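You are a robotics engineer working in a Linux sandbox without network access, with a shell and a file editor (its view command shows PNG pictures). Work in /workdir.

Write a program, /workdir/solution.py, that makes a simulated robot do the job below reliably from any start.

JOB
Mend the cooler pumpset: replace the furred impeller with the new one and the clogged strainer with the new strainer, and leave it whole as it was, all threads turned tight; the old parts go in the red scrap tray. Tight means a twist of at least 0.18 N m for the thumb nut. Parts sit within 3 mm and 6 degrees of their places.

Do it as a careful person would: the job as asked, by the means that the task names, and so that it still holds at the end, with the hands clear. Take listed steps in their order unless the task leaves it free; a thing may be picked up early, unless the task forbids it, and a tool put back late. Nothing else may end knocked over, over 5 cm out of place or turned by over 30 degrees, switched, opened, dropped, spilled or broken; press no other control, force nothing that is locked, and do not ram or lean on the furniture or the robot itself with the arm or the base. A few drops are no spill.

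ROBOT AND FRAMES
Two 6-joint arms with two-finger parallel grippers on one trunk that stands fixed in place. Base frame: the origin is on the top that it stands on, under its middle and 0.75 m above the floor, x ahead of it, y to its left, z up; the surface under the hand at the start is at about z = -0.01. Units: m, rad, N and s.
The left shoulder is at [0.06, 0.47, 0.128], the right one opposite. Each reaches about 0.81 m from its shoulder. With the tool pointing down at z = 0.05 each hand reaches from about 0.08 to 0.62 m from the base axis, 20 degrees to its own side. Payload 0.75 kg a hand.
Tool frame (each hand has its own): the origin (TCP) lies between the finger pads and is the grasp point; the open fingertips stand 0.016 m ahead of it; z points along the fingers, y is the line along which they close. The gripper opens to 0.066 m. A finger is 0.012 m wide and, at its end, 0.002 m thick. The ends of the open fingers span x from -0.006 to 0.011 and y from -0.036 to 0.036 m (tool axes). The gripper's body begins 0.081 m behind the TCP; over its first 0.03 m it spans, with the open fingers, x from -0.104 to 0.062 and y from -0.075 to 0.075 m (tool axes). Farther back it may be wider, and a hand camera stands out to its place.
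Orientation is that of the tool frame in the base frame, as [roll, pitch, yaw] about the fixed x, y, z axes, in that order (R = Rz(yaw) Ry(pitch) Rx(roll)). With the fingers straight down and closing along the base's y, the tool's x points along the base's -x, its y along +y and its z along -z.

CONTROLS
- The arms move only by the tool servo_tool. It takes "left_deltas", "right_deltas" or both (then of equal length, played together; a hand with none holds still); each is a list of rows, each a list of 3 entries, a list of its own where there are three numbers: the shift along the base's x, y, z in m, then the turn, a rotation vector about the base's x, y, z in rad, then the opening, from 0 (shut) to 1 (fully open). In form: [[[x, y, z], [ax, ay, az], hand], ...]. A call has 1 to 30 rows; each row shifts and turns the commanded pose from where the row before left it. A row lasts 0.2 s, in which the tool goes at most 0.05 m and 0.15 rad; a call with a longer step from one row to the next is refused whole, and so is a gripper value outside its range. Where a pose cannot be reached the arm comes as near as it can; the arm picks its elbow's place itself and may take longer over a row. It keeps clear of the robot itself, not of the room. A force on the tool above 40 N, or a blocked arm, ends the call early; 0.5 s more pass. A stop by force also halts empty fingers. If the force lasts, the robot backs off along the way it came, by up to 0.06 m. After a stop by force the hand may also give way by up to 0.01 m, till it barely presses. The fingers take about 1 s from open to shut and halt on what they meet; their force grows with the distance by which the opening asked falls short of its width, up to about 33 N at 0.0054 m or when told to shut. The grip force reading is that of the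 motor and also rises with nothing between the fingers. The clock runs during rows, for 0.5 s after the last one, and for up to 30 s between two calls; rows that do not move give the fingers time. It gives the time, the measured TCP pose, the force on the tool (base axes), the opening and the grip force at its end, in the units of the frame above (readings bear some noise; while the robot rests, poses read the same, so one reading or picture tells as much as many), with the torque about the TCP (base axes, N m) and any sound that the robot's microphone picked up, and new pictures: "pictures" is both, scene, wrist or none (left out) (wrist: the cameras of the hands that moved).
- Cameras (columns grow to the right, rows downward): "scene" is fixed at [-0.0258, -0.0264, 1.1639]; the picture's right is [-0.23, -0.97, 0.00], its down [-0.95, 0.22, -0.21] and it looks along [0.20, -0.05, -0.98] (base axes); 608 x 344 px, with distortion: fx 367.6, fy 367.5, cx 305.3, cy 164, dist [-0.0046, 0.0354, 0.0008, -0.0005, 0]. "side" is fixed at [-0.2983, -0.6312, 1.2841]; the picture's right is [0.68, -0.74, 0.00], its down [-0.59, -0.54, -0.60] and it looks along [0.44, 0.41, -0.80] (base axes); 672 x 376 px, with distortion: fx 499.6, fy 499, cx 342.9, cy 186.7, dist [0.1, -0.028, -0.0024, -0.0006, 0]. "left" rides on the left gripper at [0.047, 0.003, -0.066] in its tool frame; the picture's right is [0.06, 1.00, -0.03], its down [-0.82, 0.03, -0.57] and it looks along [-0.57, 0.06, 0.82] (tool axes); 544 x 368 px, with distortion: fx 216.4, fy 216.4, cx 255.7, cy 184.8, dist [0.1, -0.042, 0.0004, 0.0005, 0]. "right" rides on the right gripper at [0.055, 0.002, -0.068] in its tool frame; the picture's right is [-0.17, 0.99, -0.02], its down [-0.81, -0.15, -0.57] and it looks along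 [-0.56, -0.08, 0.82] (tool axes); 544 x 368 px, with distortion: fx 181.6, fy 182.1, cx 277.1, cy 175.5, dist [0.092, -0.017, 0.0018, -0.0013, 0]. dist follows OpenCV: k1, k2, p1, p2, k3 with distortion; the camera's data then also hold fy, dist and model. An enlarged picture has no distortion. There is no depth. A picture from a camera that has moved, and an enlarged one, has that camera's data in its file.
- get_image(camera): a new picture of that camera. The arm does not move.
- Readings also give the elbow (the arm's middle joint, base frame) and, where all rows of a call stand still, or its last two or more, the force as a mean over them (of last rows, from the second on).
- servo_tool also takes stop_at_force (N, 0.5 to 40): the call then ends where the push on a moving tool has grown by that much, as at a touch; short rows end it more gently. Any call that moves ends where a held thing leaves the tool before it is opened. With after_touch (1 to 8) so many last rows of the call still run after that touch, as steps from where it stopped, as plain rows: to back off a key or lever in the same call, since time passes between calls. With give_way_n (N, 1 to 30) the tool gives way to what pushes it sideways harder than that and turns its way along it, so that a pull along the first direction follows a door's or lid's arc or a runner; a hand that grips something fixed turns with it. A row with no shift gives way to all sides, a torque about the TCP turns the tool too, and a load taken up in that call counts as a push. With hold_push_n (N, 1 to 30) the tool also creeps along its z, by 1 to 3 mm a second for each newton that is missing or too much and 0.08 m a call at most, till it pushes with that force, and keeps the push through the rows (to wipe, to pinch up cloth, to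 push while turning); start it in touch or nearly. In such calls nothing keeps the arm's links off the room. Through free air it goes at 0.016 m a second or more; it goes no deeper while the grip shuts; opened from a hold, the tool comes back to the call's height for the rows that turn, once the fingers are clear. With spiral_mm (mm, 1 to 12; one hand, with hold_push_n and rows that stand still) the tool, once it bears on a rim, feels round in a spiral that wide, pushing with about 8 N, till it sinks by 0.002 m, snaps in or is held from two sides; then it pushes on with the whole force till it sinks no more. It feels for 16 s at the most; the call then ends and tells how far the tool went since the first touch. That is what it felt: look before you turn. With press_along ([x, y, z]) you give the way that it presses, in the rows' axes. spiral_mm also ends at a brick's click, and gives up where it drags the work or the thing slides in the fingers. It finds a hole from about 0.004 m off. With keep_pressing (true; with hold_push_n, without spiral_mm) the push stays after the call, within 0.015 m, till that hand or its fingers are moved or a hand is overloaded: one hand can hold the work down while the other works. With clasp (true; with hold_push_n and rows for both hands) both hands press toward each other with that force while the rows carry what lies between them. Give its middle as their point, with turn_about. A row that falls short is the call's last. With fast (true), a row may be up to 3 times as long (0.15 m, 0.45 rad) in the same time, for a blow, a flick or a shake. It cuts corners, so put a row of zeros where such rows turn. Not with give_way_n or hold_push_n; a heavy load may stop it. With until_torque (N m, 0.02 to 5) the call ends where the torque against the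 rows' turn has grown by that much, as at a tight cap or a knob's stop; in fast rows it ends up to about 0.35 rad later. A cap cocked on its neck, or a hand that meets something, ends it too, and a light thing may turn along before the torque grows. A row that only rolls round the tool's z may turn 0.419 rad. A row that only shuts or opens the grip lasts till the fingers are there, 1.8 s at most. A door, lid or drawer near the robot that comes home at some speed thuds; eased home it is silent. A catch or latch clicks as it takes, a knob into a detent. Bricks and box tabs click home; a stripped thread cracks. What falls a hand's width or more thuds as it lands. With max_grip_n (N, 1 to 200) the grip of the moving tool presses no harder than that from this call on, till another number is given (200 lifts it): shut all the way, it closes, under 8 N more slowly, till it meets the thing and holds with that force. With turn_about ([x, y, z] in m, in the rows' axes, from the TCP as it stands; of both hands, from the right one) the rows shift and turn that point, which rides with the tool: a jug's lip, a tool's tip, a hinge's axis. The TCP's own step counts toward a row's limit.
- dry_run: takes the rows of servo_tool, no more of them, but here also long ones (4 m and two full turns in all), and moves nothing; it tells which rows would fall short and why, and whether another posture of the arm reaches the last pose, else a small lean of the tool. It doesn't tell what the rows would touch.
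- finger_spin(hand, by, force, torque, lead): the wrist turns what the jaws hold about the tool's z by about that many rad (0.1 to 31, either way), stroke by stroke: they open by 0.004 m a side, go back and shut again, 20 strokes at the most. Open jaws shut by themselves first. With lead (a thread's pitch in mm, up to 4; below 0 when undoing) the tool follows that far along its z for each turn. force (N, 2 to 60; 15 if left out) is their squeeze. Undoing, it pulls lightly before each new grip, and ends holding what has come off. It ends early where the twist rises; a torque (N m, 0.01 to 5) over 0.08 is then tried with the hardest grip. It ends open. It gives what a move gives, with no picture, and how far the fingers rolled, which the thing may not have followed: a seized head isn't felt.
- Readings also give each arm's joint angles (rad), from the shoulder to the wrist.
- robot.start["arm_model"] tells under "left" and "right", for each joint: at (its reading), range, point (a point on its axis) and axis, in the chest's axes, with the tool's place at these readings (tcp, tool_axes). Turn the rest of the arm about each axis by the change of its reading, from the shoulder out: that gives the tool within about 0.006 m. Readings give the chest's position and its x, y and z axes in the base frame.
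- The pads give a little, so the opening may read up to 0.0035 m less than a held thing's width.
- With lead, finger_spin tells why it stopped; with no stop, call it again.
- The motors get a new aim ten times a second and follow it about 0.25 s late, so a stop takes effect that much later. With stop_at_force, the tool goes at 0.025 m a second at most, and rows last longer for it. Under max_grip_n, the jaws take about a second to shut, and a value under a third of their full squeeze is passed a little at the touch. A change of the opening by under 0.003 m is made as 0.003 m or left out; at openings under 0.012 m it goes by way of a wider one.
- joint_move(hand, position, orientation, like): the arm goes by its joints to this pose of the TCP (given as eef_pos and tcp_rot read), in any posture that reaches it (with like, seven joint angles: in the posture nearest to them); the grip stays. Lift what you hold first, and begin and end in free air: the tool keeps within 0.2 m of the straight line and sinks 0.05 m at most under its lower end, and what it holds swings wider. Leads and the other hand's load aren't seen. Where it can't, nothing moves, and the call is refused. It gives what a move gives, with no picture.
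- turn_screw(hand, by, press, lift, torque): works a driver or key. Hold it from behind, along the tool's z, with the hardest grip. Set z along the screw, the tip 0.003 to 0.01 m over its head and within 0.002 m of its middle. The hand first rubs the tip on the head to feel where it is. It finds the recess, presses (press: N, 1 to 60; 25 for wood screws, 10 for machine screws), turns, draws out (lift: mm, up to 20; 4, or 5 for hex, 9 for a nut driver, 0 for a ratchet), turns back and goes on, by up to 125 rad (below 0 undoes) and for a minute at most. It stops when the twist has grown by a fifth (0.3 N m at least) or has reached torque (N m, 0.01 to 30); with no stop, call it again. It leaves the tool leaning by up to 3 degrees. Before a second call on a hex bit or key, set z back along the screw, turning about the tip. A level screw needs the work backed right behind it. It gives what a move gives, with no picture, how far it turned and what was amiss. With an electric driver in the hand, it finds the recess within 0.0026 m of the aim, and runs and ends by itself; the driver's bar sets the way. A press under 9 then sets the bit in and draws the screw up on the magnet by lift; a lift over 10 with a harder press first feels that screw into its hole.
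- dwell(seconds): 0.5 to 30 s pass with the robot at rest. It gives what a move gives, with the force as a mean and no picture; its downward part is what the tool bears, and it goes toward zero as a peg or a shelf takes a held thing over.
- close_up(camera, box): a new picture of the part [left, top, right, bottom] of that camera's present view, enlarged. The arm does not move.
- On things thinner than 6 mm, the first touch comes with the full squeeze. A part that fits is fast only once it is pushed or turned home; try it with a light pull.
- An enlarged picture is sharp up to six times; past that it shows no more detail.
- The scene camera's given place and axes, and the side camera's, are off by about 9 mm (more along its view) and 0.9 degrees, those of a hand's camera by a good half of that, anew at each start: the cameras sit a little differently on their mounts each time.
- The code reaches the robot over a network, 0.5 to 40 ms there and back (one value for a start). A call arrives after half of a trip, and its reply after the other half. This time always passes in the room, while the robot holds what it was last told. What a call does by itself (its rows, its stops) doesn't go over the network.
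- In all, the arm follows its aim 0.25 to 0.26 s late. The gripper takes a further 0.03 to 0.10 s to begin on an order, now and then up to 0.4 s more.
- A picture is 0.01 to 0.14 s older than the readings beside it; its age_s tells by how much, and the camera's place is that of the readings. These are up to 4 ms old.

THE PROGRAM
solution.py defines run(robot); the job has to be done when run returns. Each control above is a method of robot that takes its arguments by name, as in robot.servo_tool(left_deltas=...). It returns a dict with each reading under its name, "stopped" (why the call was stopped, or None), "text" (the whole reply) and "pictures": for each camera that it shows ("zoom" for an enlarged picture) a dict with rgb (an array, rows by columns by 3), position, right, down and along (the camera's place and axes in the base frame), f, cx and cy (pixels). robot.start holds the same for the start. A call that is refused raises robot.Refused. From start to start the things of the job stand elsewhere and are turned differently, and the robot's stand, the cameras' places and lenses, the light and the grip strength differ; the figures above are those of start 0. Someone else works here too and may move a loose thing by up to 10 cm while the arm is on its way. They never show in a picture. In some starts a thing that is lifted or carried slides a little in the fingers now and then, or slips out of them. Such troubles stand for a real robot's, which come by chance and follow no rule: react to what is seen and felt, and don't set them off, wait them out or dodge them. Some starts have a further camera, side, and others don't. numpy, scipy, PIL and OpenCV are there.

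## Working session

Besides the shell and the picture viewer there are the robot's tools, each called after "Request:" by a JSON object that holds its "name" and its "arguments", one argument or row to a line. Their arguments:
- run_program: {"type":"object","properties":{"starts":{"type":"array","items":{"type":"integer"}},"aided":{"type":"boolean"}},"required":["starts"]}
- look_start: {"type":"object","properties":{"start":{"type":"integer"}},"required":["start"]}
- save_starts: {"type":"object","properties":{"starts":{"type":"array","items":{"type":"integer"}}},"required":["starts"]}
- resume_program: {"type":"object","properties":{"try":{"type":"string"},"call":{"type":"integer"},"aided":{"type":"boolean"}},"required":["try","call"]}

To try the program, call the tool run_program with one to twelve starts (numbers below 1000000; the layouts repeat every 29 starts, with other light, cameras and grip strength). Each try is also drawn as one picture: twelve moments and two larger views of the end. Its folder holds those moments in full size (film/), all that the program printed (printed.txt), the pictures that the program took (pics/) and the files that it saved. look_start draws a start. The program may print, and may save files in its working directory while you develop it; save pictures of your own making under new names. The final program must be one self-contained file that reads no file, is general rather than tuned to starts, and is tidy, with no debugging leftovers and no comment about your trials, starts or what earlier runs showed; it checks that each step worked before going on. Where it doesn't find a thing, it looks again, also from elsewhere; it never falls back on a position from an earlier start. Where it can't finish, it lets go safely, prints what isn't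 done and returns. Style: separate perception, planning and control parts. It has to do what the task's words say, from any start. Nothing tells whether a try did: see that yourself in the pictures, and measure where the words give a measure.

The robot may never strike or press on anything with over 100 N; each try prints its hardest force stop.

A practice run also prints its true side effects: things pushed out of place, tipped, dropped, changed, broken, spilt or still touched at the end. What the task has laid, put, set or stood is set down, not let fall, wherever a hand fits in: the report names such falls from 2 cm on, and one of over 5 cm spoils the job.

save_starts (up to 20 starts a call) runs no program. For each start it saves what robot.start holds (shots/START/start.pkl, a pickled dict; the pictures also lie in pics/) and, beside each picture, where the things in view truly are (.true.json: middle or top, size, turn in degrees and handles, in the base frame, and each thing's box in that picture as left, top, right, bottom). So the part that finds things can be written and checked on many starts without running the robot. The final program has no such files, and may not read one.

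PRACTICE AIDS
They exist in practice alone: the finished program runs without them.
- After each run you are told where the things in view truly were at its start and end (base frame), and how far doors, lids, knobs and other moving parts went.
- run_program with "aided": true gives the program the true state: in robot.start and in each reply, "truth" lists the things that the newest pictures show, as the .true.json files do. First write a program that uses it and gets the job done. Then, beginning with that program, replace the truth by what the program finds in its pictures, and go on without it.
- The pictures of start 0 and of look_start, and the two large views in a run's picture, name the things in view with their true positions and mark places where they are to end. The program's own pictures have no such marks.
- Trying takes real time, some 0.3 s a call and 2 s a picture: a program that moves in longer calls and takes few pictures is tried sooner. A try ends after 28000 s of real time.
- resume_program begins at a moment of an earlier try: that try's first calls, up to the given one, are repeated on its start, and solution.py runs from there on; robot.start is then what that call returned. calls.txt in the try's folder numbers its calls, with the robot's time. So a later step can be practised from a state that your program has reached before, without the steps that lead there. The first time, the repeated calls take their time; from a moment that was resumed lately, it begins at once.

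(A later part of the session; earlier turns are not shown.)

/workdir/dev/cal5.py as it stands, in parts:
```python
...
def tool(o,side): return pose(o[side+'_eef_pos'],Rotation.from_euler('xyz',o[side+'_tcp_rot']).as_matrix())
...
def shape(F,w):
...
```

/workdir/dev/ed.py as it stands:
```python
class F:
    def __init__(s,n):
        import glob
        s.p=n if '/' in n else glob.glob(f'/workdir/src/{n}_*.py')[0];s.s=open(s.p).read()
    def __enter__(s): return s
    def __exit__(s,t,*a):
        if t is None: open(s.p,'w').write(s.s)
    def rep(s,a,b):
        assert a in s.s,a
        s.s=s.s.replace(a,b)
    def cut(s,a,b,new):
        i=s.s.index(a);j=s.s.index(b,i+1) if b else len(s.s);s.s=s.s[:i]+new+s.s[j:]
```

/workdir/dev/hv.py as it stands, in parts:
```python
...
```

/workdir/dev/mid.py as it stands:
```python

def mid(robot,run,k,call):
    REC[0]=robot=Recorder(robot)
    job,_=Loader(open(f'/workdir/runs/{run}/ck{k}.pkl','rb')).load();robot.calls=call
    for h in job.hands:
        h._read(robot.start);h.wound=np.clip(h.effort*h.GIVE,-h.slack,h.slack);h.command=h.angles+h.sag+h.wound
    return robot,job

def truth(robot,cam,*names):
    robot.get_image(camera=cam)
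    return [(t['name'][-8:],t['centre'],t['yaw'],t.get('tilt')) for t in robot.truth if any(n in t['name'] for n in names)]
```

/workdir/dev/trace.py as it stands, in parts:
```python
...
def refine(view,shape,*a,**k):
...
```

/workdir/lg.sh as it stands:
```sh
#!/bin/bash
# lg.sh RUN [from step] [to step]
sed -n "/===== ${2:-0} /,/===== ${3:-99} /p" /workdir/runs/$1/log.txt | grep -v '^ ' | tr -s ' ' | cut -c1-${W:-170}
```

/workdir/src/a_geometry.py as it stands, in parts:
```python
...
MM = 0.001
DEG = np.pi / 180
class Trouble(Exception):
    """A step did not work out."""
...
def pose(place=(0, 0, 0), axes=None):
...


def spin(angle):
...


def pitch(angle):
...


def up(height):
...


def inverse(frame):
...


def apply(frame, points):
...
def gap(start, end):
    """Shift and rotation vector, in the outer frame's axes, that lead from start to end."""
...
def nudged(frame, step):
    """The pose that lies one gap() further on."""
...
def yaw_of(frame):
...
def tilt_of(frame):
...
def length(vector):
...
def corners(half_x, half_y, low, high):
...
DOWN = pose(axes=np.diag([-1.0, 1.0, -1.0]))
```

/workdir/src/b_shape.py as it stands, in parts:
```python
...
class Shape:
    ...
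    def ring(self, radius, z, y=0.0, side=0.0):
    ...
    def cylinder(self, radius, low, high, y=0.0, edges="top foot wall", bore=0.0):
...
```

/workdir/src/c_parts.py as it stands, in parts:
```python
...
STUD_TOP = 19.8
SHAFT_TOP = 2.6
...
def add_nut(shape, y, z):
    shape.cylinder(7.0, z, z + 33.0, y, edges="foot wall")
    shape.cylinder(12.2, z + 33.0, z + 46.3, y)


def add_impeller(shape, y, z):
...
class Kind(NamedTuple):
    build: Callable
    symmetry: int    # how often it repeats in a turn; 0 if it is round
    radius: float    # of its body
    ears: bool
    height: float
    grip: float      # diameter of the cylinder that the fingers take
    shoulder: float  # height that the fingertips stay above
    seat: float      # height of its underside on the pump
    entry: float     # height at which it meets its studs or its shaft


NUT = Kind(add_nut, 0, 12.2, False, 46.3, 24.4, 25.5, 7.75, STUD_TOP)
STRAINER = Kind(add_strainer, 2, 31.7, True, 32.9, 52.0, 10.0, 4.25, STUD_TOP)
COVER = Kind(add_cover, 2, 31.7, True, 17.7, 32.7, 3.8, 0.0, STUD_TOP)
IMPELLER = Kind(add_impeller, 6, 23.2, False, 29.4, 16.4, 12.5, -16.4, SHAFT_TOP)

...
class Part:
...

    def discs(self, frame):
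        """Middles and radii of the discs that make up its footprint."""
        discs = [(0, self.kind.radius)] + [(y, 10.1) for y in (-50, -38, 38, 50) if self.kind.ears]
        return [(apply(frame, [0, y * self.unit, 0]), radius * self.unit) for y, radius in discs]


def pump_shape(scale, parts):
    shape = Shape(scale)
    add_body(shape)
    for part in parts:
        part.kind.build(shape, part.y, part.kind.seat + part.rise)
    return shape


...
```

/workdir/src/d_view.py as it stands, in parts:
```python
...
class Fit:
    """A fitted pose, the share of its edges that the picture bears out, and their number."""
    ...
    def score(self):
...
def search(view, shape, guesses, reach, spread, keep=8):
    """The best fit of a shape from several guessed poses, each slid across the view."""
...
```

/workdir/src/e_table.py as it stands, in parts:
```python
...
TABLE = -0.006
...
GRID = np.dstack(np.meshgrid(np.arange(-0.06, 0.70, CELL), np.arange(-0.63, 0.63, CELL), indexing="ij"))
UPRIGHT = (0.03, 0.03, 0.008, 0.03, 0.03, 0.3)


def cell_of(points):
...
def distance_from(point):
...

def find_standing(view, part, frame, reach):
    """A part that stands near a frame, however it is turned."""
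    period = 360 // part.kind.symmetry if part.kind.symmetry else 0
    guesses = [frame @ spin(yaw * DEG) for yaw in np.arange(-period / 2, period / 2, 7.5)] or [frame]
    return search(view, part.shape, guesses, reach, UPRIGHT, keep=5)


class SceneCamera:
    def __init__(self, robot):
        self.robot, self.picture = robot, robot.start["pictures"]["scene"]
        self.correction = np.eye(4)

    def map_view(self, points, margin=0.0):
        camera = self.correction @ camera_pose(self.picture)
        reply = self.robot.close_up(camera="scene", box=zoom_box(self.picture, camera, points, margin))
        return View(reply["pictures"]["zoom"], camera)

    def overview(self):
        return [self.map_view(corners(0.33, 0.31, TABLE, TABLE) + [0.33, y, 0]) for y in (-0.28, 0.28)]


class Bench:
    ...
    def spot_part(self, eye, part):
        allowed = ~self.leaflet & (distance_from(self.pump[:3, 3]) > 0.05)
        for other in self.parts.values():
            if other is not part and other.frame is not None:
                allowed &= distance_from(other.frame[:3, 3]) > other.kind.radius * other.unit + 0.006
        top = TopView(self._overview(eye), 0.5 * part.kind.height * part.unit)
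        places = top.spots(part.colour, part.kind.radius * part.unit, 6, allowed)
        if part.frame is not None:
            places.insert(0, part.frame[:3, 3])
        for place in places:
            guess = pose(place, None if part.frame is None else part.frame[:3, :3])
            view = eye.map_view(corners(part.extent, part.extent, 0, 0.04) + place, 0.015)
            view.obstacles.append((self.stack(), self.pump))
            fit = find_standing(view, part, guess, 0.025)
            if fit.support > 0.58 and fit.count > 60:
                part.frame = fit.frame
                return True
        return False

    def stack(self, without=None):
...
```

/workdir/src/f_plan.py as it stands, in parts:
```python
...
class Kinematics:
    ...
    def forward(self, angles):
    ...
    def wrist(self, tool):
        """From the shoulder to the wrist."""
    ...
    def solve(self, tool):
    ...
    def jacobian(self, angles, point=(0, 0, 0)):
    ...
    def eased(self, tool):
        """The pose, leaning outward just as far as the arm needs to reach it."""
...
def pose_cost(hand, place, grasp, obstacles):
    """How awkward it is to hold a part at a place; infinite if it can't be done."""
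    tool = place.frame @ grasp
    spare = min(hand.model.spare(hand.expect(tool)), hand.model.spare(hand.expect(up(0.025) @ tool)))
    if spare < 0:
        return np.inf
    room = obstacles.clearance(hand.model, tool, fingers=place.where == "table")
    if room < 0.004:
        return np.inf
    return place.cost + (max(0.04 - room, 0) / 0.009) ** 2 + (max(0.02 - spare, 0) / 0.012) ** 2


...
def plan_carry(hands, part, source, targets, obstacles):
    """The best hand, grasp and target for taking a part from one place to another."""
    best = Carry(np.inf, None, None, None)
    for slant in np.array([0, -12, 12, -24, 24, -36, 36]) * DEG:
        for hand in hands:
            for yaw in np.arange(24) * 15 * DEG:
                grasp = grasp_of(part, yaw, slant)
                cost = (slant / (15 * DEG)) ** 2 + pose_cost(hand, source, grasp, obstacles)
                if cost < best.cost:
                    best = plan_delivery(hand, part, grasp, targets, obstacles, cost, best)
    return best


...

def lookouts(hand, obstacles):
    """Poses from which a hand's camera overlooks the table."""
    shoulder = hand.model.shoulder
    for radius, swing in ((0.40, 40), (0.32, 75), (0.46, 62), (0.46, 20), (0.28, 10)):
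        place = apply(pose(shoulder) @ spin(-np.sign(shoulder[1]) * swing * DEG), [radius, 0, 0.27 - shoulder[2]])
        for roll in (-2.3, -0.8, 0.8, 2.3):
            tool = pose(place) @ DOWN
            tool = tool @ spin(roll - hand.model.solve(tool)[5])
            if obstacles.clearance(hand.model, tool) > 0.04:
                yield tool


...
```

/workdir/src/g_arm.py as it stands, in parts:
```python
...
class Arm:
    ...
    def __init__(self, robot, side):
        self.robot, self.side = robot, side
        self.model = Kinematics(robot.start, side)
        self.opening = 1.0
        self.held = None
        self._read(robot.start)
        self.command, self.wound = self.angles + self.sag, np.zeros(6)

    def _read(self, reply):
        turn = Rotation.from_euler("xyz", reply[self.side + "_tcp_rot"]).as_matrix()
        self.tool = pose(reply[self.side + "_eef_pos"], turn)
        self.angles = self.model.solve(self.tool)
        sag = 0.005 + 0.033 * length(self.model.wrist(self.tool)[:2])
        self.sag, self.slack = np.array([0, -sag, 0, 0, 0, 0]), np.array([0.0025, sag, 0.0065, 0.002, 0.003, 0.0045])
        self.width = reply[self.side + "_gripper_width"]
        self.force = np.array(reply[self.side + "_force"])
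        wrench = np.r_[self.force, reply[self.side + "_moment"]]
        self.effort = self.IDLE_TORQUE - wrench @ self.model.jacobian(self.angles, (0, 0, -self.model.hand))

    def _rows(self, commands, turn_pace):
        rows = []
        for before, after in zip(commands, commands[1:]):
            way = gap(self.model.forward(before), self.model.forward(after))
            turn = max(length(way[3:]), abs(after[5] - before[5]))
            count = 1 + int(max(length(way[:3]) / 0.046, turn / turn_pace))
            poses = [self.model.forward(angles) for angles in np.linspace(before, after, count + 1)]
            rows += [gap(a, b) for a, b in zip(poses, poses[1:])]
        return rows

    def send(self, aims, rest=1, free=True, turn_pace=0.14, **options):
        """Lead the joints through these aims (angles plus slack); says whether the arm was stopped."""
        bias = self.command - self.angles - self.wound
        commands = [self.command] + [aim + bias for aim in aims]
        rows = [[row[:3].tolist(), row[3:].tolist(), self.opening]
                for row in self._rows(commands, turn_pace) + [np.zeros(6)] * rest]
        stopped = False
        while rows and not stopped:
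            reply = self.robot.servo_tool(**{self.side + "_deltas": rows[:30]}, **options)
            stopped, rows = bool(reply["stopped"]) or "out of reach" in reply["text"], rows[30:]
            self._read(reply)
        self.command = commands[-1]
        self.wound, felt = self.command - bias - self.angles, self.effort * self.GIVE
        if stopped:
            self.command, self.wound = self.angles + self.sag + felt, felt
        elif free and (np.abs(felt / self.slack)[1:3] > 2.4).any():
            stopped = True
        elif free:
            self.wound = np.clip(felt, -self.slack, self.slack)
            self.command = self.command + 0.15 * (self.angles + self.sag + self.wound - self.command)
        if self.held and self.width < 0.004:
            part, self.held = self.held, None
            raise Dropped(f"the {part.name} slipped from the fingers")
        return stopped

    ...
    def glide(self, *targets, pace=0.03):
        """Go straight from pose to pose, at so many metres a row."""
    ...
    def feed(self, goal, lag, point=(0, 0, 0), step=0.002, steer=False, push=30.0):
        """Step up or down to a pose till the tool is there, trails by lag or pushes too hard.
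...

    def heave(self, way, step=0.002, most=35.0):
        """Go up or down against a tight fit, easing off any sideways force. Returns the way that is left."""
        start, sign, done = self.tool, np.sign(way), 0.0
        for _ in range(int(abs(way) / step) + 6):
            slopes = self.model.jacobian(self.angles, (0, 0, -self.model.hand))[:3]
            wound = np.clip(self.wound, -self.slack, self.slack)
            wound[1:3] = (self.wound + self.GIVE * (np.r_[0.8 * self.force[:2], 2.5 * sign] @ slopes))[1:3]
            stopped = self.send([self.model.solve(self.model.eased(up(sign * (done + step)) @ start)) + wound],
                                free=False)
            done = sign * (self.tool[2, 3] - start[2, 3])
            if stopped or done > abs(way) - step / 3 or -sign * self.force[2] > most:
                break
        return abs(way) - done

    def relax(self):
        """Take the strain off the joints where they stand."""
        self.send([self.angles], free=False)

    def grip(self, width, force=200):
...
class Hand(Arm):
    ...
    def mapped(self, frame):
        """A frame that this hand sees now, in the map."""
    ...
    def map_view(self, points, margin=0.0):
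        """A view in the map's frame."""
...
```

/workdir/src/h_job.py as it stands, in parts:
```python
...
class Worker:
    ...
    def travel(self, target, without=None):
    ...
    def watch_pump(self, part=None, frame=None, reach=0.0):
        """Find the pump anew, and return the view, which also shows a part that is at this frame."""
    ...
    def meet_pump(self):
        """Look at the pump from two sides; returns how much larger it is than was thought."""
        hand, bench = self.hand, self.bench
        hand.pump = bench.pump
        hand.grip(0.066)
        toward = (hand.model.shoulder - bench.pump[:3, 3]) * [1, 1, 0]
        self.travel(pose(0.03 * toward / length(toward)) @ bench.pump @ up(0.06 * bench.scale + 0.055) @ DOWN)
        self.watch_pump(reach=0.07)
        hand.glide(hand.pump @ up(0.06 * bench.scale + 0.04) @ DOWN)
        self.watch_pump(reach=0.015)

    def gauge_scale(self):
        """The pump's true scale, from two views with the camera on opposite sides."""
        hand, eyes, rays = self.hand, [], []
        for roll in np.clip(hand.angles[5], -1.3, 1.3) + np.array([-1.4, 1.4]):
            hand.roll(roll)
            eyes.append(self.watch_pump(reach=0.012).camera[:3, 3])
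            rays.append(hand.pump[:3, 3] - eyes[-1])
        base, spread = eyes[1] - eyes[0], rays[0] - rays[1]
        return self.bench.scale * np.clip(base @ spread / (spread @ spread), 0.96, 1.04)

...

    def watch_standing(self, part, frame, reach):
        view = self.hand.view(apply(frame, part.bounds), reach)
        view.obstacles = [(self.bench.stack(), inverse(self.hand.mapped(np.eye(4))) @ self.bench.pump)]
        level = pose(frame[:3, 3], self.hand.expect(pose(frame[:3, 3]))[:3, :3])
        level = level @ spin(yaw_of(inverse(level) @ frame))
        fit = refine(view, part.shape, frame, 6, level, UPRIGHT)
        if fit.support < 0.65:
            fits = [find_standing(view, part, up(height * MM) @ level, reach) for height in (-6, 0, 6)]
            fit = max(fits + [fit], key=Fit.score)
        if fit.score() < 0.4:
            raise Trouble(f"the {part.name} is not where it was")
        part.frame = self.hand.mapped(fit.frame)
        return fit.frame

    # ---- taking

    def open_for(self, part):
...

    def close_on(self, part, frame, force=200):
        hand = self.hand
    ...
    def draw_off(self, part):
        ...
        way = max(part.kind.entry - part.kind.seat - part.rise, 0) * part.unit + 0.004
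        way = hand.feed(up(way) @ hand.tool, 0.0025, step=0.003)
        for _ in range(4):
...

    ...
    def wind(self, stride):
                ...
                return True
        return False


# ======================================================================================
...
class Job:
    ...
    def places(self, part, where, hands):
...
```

```bash
cd /workdir && PYTHONPATH=dev python3 - <<'E'
from ed import F
with F('g') as f:
    f.rep('''        self.command, self.wound = self.angles + self.sag, np.zeros(6)
''','''        self.command = self.model.solve(up(0.005) @ pose(self.tool[:3, 3], self.tool[:3, :3].round()))
        self.wound = np.zeros(6)   # how much of its slack each joint has taken up
        self.doubt = 0.0           # in the commanded turn, which a stop resets
''')
    f.cut('        sag = 0.005 + 0.033','        self.width = reply','''        reach = length(self.model.wrist(self.tool)[:2])
        self.slack = np.array([0.0025, 0.005 + 0.033 * reach, 0.0065, 0.002, 0.003, 0.0045])
''')
    f.rep('''    def _rows(self''','''    def _sag(self, angles):
        """What the command has to add to the angles to bear the arm's weight."""
        reach = length(self.model.wrist(self.model.forward(angles))[:2])
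        return np.array([0, 0.004 - 0.058 * reach, -0.006, 0, 0, 0])

    def _reckon(self, shift_share, turn_share):
        """Draw the reckoned command toward the one that the readings point to."""
        reckoned = self.model.forward(self.command)
        way = gap(reckoned, self.model.forward(self.angles + self.wound + self._sag(self.angles)))
        self.command = self.model.solve(nudged(reckoned, way * np.repeat([shift_share, turn_share], 3)))

    def _rows(self''')
    f.cut('        bias = self.command - self.angles','        rows = [[row','''        drift = self.command - self.angles - self.wound - self._sag(self.angles)
        commands = [self.command] + [aim + self._sag(aim) + drift * np.exp(-4 * length((aim - self.angles)[:3]) ** 2)
                                     for aim in aims]
        last_aim = aims[-1] if aims else self.angles + self.wound
''')
    f.cut("        self.command = commands[-1]","        if self.held and self.width","""        self.command, self.wound, felt = commands[-1], last_aim - self.angles, self.effort * self.GIVE
        if stopped:
            self.wound, self.doubt = felt, 1.0
            self._reckon(1.0, 1.0)
        elif free and (np.abs(felt / self.slack)[1:3] > 2.4).any():
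            stopped = True
        elif free:
            self.wound, self.doubt = np.clip(felt, -self.slack, self.slack), self.doubt / (1 + self.doubt)
            self._reckon(max(self.doubt, 0.08), self.doubt)
""")
    f.cut('    def heave(','    def relax(','''    def heave(self, way, most=35.0):
        """Go up or down against a tight fit, easing off any sideways force. Returns the way that is left."""
        start, sign, done, push = self.tool, np.sign(way), 0.0, 0.0
        for _ in range(24):
            share = np.clip((most + 3 - push) / 24, 0.25, 1)
            slopes = self.model.jacobian(self.angles, (0, 0, -self.model.hand))[:3]
            wound = np.clip(self.wound, -self.slack, self.slack)
            wound[1:3] = (self.wound + self.GIVE * (np.r_[0.7 * self.force[:2], 2 * share * sign] @ slopes))[1:3]
            target = self.model.eased(up(sign * (done + 0.002 * share)) @ start)
            stopped = self.send([self.model.solve(target) + wound], rest=2, free=False)
            done, push = sign * (self.tool[2, 3] - start[2, 3]), -sign * self.force[2]
            if stopped or done > abs(way) - 0.0007 or push > most:
                break
        return abs(way) - done

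''')
with F('c') as f:
    f.rep('''    entry: float     # height at which it meets its studs or its shaft
''','''    entry: float     # height at which it meets its studs or its shaft
    tilts: tuple     # in degrees, with which it may rest on the table
''')
    f.rep('25.5, 7.75, STUD_TOP)','25.5, 7.75, STUD_TOP, (0, 81, 180))')
    f.rep('10.0, 4.25, STUD_TOP)','10.0, 4.25, STUD_TOP, (0,))')
    f.rep('3.8, 0.0, STUD_TOP)','3.8, 0.0, STUD_TOP, (0,))')
    f.rep('-16.4, SHAFT_TOP)','-16.4, SHAFT_TOP, (0, 90))')
    f.rep('''    shape.cylinder(12.2, z + 33.0, z + 46.3, y)
''','''    shape.cylinder(12.2, z + 33.0, z + 46.3, y)
    shape.ring(3.8, z, y)
''')
    f.cut('    def discs(','def pump_shape','''    def middle(self, frame):
        return apply(frame, [0, 0, self.kind.height * self.unit / 2])

    def lowest(self, frame):
        return apply(frame, self.shape.samples[:, :3] * self.unit)[:, 2].min()

    def posture(self, tilt):
        """Its frame when it rests, tilted by so many degrees, with its middle over the origin."""
        frame = pitch(tilt * DEG) @ up(-self.kind.height * self.unit / 2)
        return up(-self.lowest(frame)) @ frame

    def resting(self, frame):
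        """The upright frame under its middle, and the tilt with which it rests."""
        tilt = min(self.kind.tilts, key=lambda tilt: abs(tilt * DEG - tilt_of(frame)))
        heading = np.arctan2(frame[1, 2], frame[0, 2]) if tilt % 180 else yaw_of(frame @ pitch(-tilt * DEG))
        return pose([*self.middle(frame)[:2], self.lowest(frame)]) @ spin(heading), tilt

    def discs(self, frame):
        """Middles and radii of the discs that make up its footprint."""
        discs = [(0, 0, self.kind.radius), (0, self.kind.height, self.kind.grip / 2)]
        discs += [(y, 0, 10.1) for y in (-50, -38, 38, 50) if self.kind.ears]
        return [(apply(frame, [0, y * self.unit, z * self.unit]), radius * self.unit) for y, z, radius in discs]


''')
with F('e') as f:
    f.rep('''UPRIGHT = (0.03, 0.03, 0.008, 0.03, 0.03, 0.3)
''','''UPRIGHT = (0.03, 0.03, 0.008, 0.03, 0.03, 0.3)
LYING = (0.008, 0.03, 0.03, 0.3, 0.03, 0.05)
''')
    f.cut('def find_standing(','class SceneCamera','''def find_resting(view, part, grounds, reach):
    """A part that rests near one of these frames on the table, however it is turned or tipped."""
    fits = []
    for tilt in part.kind.tilts:
        period = 360 // part.kind.symmetry if part.kind.symmetry else 1
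        turns = [spin(heading * DEG) @ part.posture(tilt) @ spin(yaw * DEG)
                 for heading in (range(0, 360, 12) if tilt % 180 else [0])
                 for yaw in np.arange(0, period, 20 if tilt % 180 else 7.5)]
        spread = LYING if tilt % 180 else UPRIGHT
        fits += [search(view, part.shape, [ground @ turn for turn in turns], reach, spread, 5) for ground in grounds]
        if max(fit.score() for fit in fits) > 0.68:
            break
    return max(fits, key=Fit.score)


''')
    f.cut('            places.insert(0, part.frame','        return False\n\n    def stack','''            places.insert(0, np.r_[part.middle(part.frame)[:2], TABLE])
        for place in places:
            view = eye.map_view(corners(part.extent, part.extent, 0, 0.04) + place, 0.025)
            view.obstacles.append((self.stack(), self.pump))
            fit = find_resting(view, part, [pose(place)], 0.025)
            if fit.support > 0.58 and fit.count > 60:
                part.frame = up(TABLE - part.lowest(fit.frame)) @ fit.frame
                return True
''')
    f.rep("allowed &= distance_from(other.frame[:3, 3]) > other.kind.radius * other.unit + 0.006","""for middle, radius in other.discs(other.frame):
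                    allowed &= distance_from(middle) > radius + 0.01""")
with F('f') as f:
    f.rep('''    tool = place.frame @ grasp
    spare =''','''    tool = place.frame @ grasp
    slant = tilt_of(tool @ DOWN)
    if slant > 52 * DEG or abs(tool[2, 1]) > 0.14:
        return np.inf
    spare =''')
    f.rep('''    return place.cost + (max(0.04 - room, 0) / 0.009) ** 2 + (max(0.02 - spare, 0) / 0.012) ** 2
''','''    faults = [slant / (21 * DEG), max(0.04 - room, 0) / 0.009, max(0.02 - spare, 0) / 0.012]
    return place.cost + np.square(faults).sum()
''')
    f.rep("np.array([0, -12, 12, -24, 24, -36, 36]) * DEG","np.array([0, -12, 12, -24, 24, -36, 36, -45, 45, -54, 54, 180]) * DEG")
    f.rep("cost = (slant / (15 * DEG)) ** 2 + pose_cost(hand, source, grasp, obstacles)","cost = pose_cost(hand, source, grasp, obstacles)")
    f.rep('''def lookouts(''','''def viewpoint(model, place):
    """A pose at a place, or as near as the arm gets upright, with the camera looking outward."""
    outward = (place - model.shoulder) * [1, 1, 0]
    short = max(length(outward) - 0.51, 0.02)
    return pose(place - short * outward / length(outward)) @ spin(np.arctan2(outward[1], outward[0])) @ DOWN


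def lookouts(''')
with F('h') as f:
    f.cut('        """Look at the pump from two sides;','    def gauge_scale','''        """Find the pump with this hand's camera."""
        hand, bench = self.hand, self.bench
        hand.pump = bench.pump
        hand.grip(0.066)
        self.travel(viewpoint(hand.model, apply(hand.pump, [0, 0, 0.06 * bench.scale + 0.055])))
        self.watch_pump(reach=0.07)
        hand.glide(viewpoint(hand.model, apply(hand.pump, [0, 0, 0.06 * bench.scale + 0.04])))
        self.watch_pump(reach=0.015)

''')
    f.rep("for roll in np.clip(hand.angles[5], -1.3, 1.3) + np.array([-1.4, 1.4]):","for roll in (-1.4, 1.4):")
    f.cut('    def watch_standing(','    # ---- taking','''    def watch_loose(self, part, frame, reach):
        """Measure where a part rests on the table."""
        view, to_map = self.hand.view(apply(frame, part.bounds), reach), self.hand.mapped(np.eye(4))
        view.obstacles = [(self.bench.stack(), inverse(to_map) @ self.bench.pump)]
        ground, tilt = part.resting(to_map @ frame)
        ground = inverse(to_map) @ ground
        prior = frame if tilt else pose(frame[:3, 3], ground[:3, :3])
        fit = refine(view, part.shape, frame, 6, prior, LYING if tilt % 180 else UPRIGHT)
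        if fit.support < 0.6:
            grounds = [up(height * MM) @ ground for height in (-9, 0, 9)]
            fit = max(fit, find_resting(view, part, grounds, reach), key=Fit.score)
        if fit.score() < 0.4:
            raise Trouble(f"the {part.name} is not where it was")
        part.frame = to_map @ fit.frame
        return fit.frame

''')
    f.rep('watch_standing','watch_loose')
    f.rep('hand.feed(up(way) @ hand.tool, 0.0025, step=0.003)','hand.feed(up(way) @ hand.tool, 0.005, step=0.003, push=8.0)')
E
sed -i 's/watch_standing/watch_loose/' dev/trace.py; sed -i 's/h.angles+h.sag+h.wound/h.angles+h._sag(h.angles)+h.wound;h.doubt=.5/' dev/mid.py; sed -n '/def fit_on/,/# ---- threads/p' src/h_job.py | head -5
```

```text
    def fit_on(self, place):
        """Put the held part on its shaft or studs."""
        hand, part = self.hand, self.hand.held
        seat = inverse(self.bench.pump) @ place.frame
        entry = (part.kind.entry - part.kind.seat) * part.unit
```

```bash
cd /workdir && W=150 ./lg.sh 017_start12 6 7 | sed -n '3p;8,17p'; git -C /workdir status >/dev/null 2>&1; python3 dev/hv.py 017_start12 376 392 | cut -c1-120
```

```text
[361 490] plan new impeller right cost 0.2 slant 0 to pump [ 0.3 -0.1] yaw -10
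[373 508] watch_held 0.78 0.75 hold [ 2.45 -0.07 32.82] [-0.73 -0.21] rel [ 0.43 -0.36 54.96] tilt [ 0.14 -0.33] yaw -0.1
[375 510] watch_held 0.76 0.75 hold [ 2.41 -0. 32.6 ] [-0.47 -0.03] rel [-0.69 1.26 30.75] tilt [-0.21 0.11] yaw 0.2
[379 513] watch_held 0.75 0.76 hold [ 2.39 -0.01 32.62] [-0.37 -0.09] rel [-0.04 -0.33 23.41] tilt [-0.5 0.43] yaw 0.2
[384 518] feed left 0.8 F [2.1 4.1 9.4] err [ 0.44 -0.15 -0.81 -0.22 0.16 -0.21]
[385 518] watch_held 0.80 0.61 hold [ 7.28 0.13 23.4 ] [0.27 0.5 ] rel [-4.93 2. 26.36] tilt [-0.68 0.58] yaw -1.9
[387 519] watch_held 0.81 0.61 hold [ 7.27 0.13 23.16] [0.61 0.19] rel [-4.75 1.85 26.67] tilt [0.28 0.34] yaw 0.1
[393 524] watch_held 0.77 0.73 hold [ 7.86 -0.42 31.71] [-13.07 0.9 ] rel [-0.65 0.4 17.67] tilt [13.29 -2.32] yaw 9.8
[395 526] feed left 0.6 F [-5. 3.5 14.1] err [-1.89 0.93 -0.57 -0.11 0.83 0.22]
[396 526] watch_held 0.70 0.66 hold [11.56 -0.27 30.49] [-21.82 0.44] rel [-0.57 0.45 16.86] tilt [ 7.08 -4.73] yaw 1.3
[399 529] feed left 25.1 F [-8.7 3.4 15.9] err [ 0.5 0.1 -25.12 -0.21 0.76 0.02]
q [ 1.    0.5   1.14 -0.01  1.48  1.11] r 0.44519313681038514
Jr [ 0.25 -0.02] Jz [-0.45 -0.3 ]
376 r 0.0 z 0.0 Fr 2 Fz 4 dq [0. 0. 0.] lead [0. 0. 0.] eff [ 1.88  1.45 -0.3 ] 
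377 r -0.1 z -0.7 Fr 2 Fz 5 dq [ 1.  1. -1.] lead [-1. -1.  1.] eff [ 2.    1.65 -0.29] 
378 r -0.2 z -1.0 Fr -5 Fz 1 dq [ 0.  3. -2.] lead [-0. -3.  0.] eff [2.32 0.64 0.08] 
380 r 0.1 z -4.1 Fr 8 Fz 5 dq [  2.  11. -13.] lead [-11.  -4.   2.] eff [ 0.53  1.68 -0.31] 
381 r -0.1 z -4.7 Fr 6 Fz 5 dq [  1.  14. -15.] lead [-9. -2. -1.] eff [ 1.05  1.69 -0.29] 
382 r 0.0 z -5.1 Fr 5 Fz 7 dq [  2.  14. -15.] lead [-8.  3. -6.] eff [ 2.    2.22 -0.38] 
383 r 0.2 z -6.1 Fr -1 Fz 4 dq [  0.  20. -23.] lead [-5.  1. -4.] eff [ 2.36  1.43 -0.03] 
384 r 0.1 z -7.2 Fr 5 Fz 9 dq [  0.  24. -27.] lead [-2.  1. -3.] eff [ 3.3   2.96 -0.38] 
386 r 0.8 z -7.3 Fr -18 Fz -9 dq [15.  3. -4.] lead [ -6. -14.  -3.] eff [ 1.3  -2.5   0.24] 
388 r 1.8 z -7.0 Fr -15 Fz -3 dq [15.  1. -7.] lead [ -6. -13. -14.] eff [ 2.43 -1.36 -0.54] 
389 r 1.7 z -7.1 Fr -17 Fz -1 dq [14.  3. -9.] lead [ -1. -15. -15.] eff [ 3.68 -0.99 -0.52] 
390 r 2.1 z -7.2 Fr -19 Fz 0 dq [15.  2. -9.] lead [  1. -13. -19.] eff [ 4.83 -0.61 -0.62] 
391 r 2.7 z -7.7 Fr -13 Fz 3 dq [ 15.   3. -14.] lead [  4. -14. -17.] eff [ 4.48  0.29 -0.72] 
392 r 2.8 z -7.8 Fr -15 Fz 3 dq [ 16.   2. -13.] lead [  3. -14. -17.] eff [ 4.94  0.32 -0.68] 
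```

```bash
cd /workdir && ls && ls src dev runs && wc -l src/*.py && cat build.sh res.sh lg.sh
```

```text
__pycache__
build.sh
dev
lg.sh
mont.py
old
pics
res.sh
runs
shots
solution.py
src
start0
summ.py
dev:
D6.pkl
cal1.py
cal2.py
cal3.py
cal4.py
cal5.py
cal6.py
cal7.py
cal8.py
calls.py
cmd.py
cmd2.py
cmd3.py
cmd4.py
cmd5.py
debug.py
dims.py
dims2.py
ed.py
exp1.py
exp2.py
exp3.py
exp4.py
exp5.py
exp6.py
fits.py
hv.py
kin.py
lab.py
lib.py
mid.py
plot.py
sc1.py
sc2.py
slides.py
stiff.py
tau.py
trace.py

runs:
002_start14
003_start4
004_start1
005_start1
005_start4
006_start1
006_start3
006_start6
006_start9
007_start4
008_start4
009_start4
010_start33
010_start4
011_start29
011_start30
011_start31
011_start32
011_start34
011_start36
011_start37
011_start39
011_start40
011_start41
011_start42
011_start43
012_start3
012_start33
012_start6
013_start1
013_start3
013_start33
013_start6
014_start6
015_start1
015_start3
015_start33
015_start6
016_start3
017_start0
017_start10
017_start11
017_start12
017_start13
017_start14
017_start2
017_start4
017_start5
017_start7
017_start8
017_start9
018_start8
019_start8
020_start8

src:
a_geometry.py
b_shape.py
c_parts.py
d_view.py
e_table.py
f_plan.py
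g_arm.py
h_job.py
   93 src/a_geometry.py
   86 src/b_shape.py
  174 src/c_parts.py
  192 src/d_view.py
  271 src/e_table.py
  254 src/f_plan.py
  257 src/g_arm.py
  509 src/h_job.py
 1836 total
#!/bin/bash
cd /workdir; cat src/[a-z]_*.py > solution.py; for f in "$@"; do cat dev/$f.py >> solution.py; done; python3 -m py_compile solution.py
#!/bin/bash
# res.sh RUN STEP : build for resuming
cd /workdir; ./build.sh debug trace; sed -i "s/^RESUME=None/RESUME=('$1',$2)/" solution.py; grep "===== $2 " runs/$1/log.txt
#!/bin/bash
# lg.sh RUN [from step] [to step]
sed -n "/===== ${2:-0} /,/===== ${3:-99} /p" /workdir/runs/$1/log.txt | grep -v '^ ' | tr -s ' ' | cut -c1-${W:-170}
```

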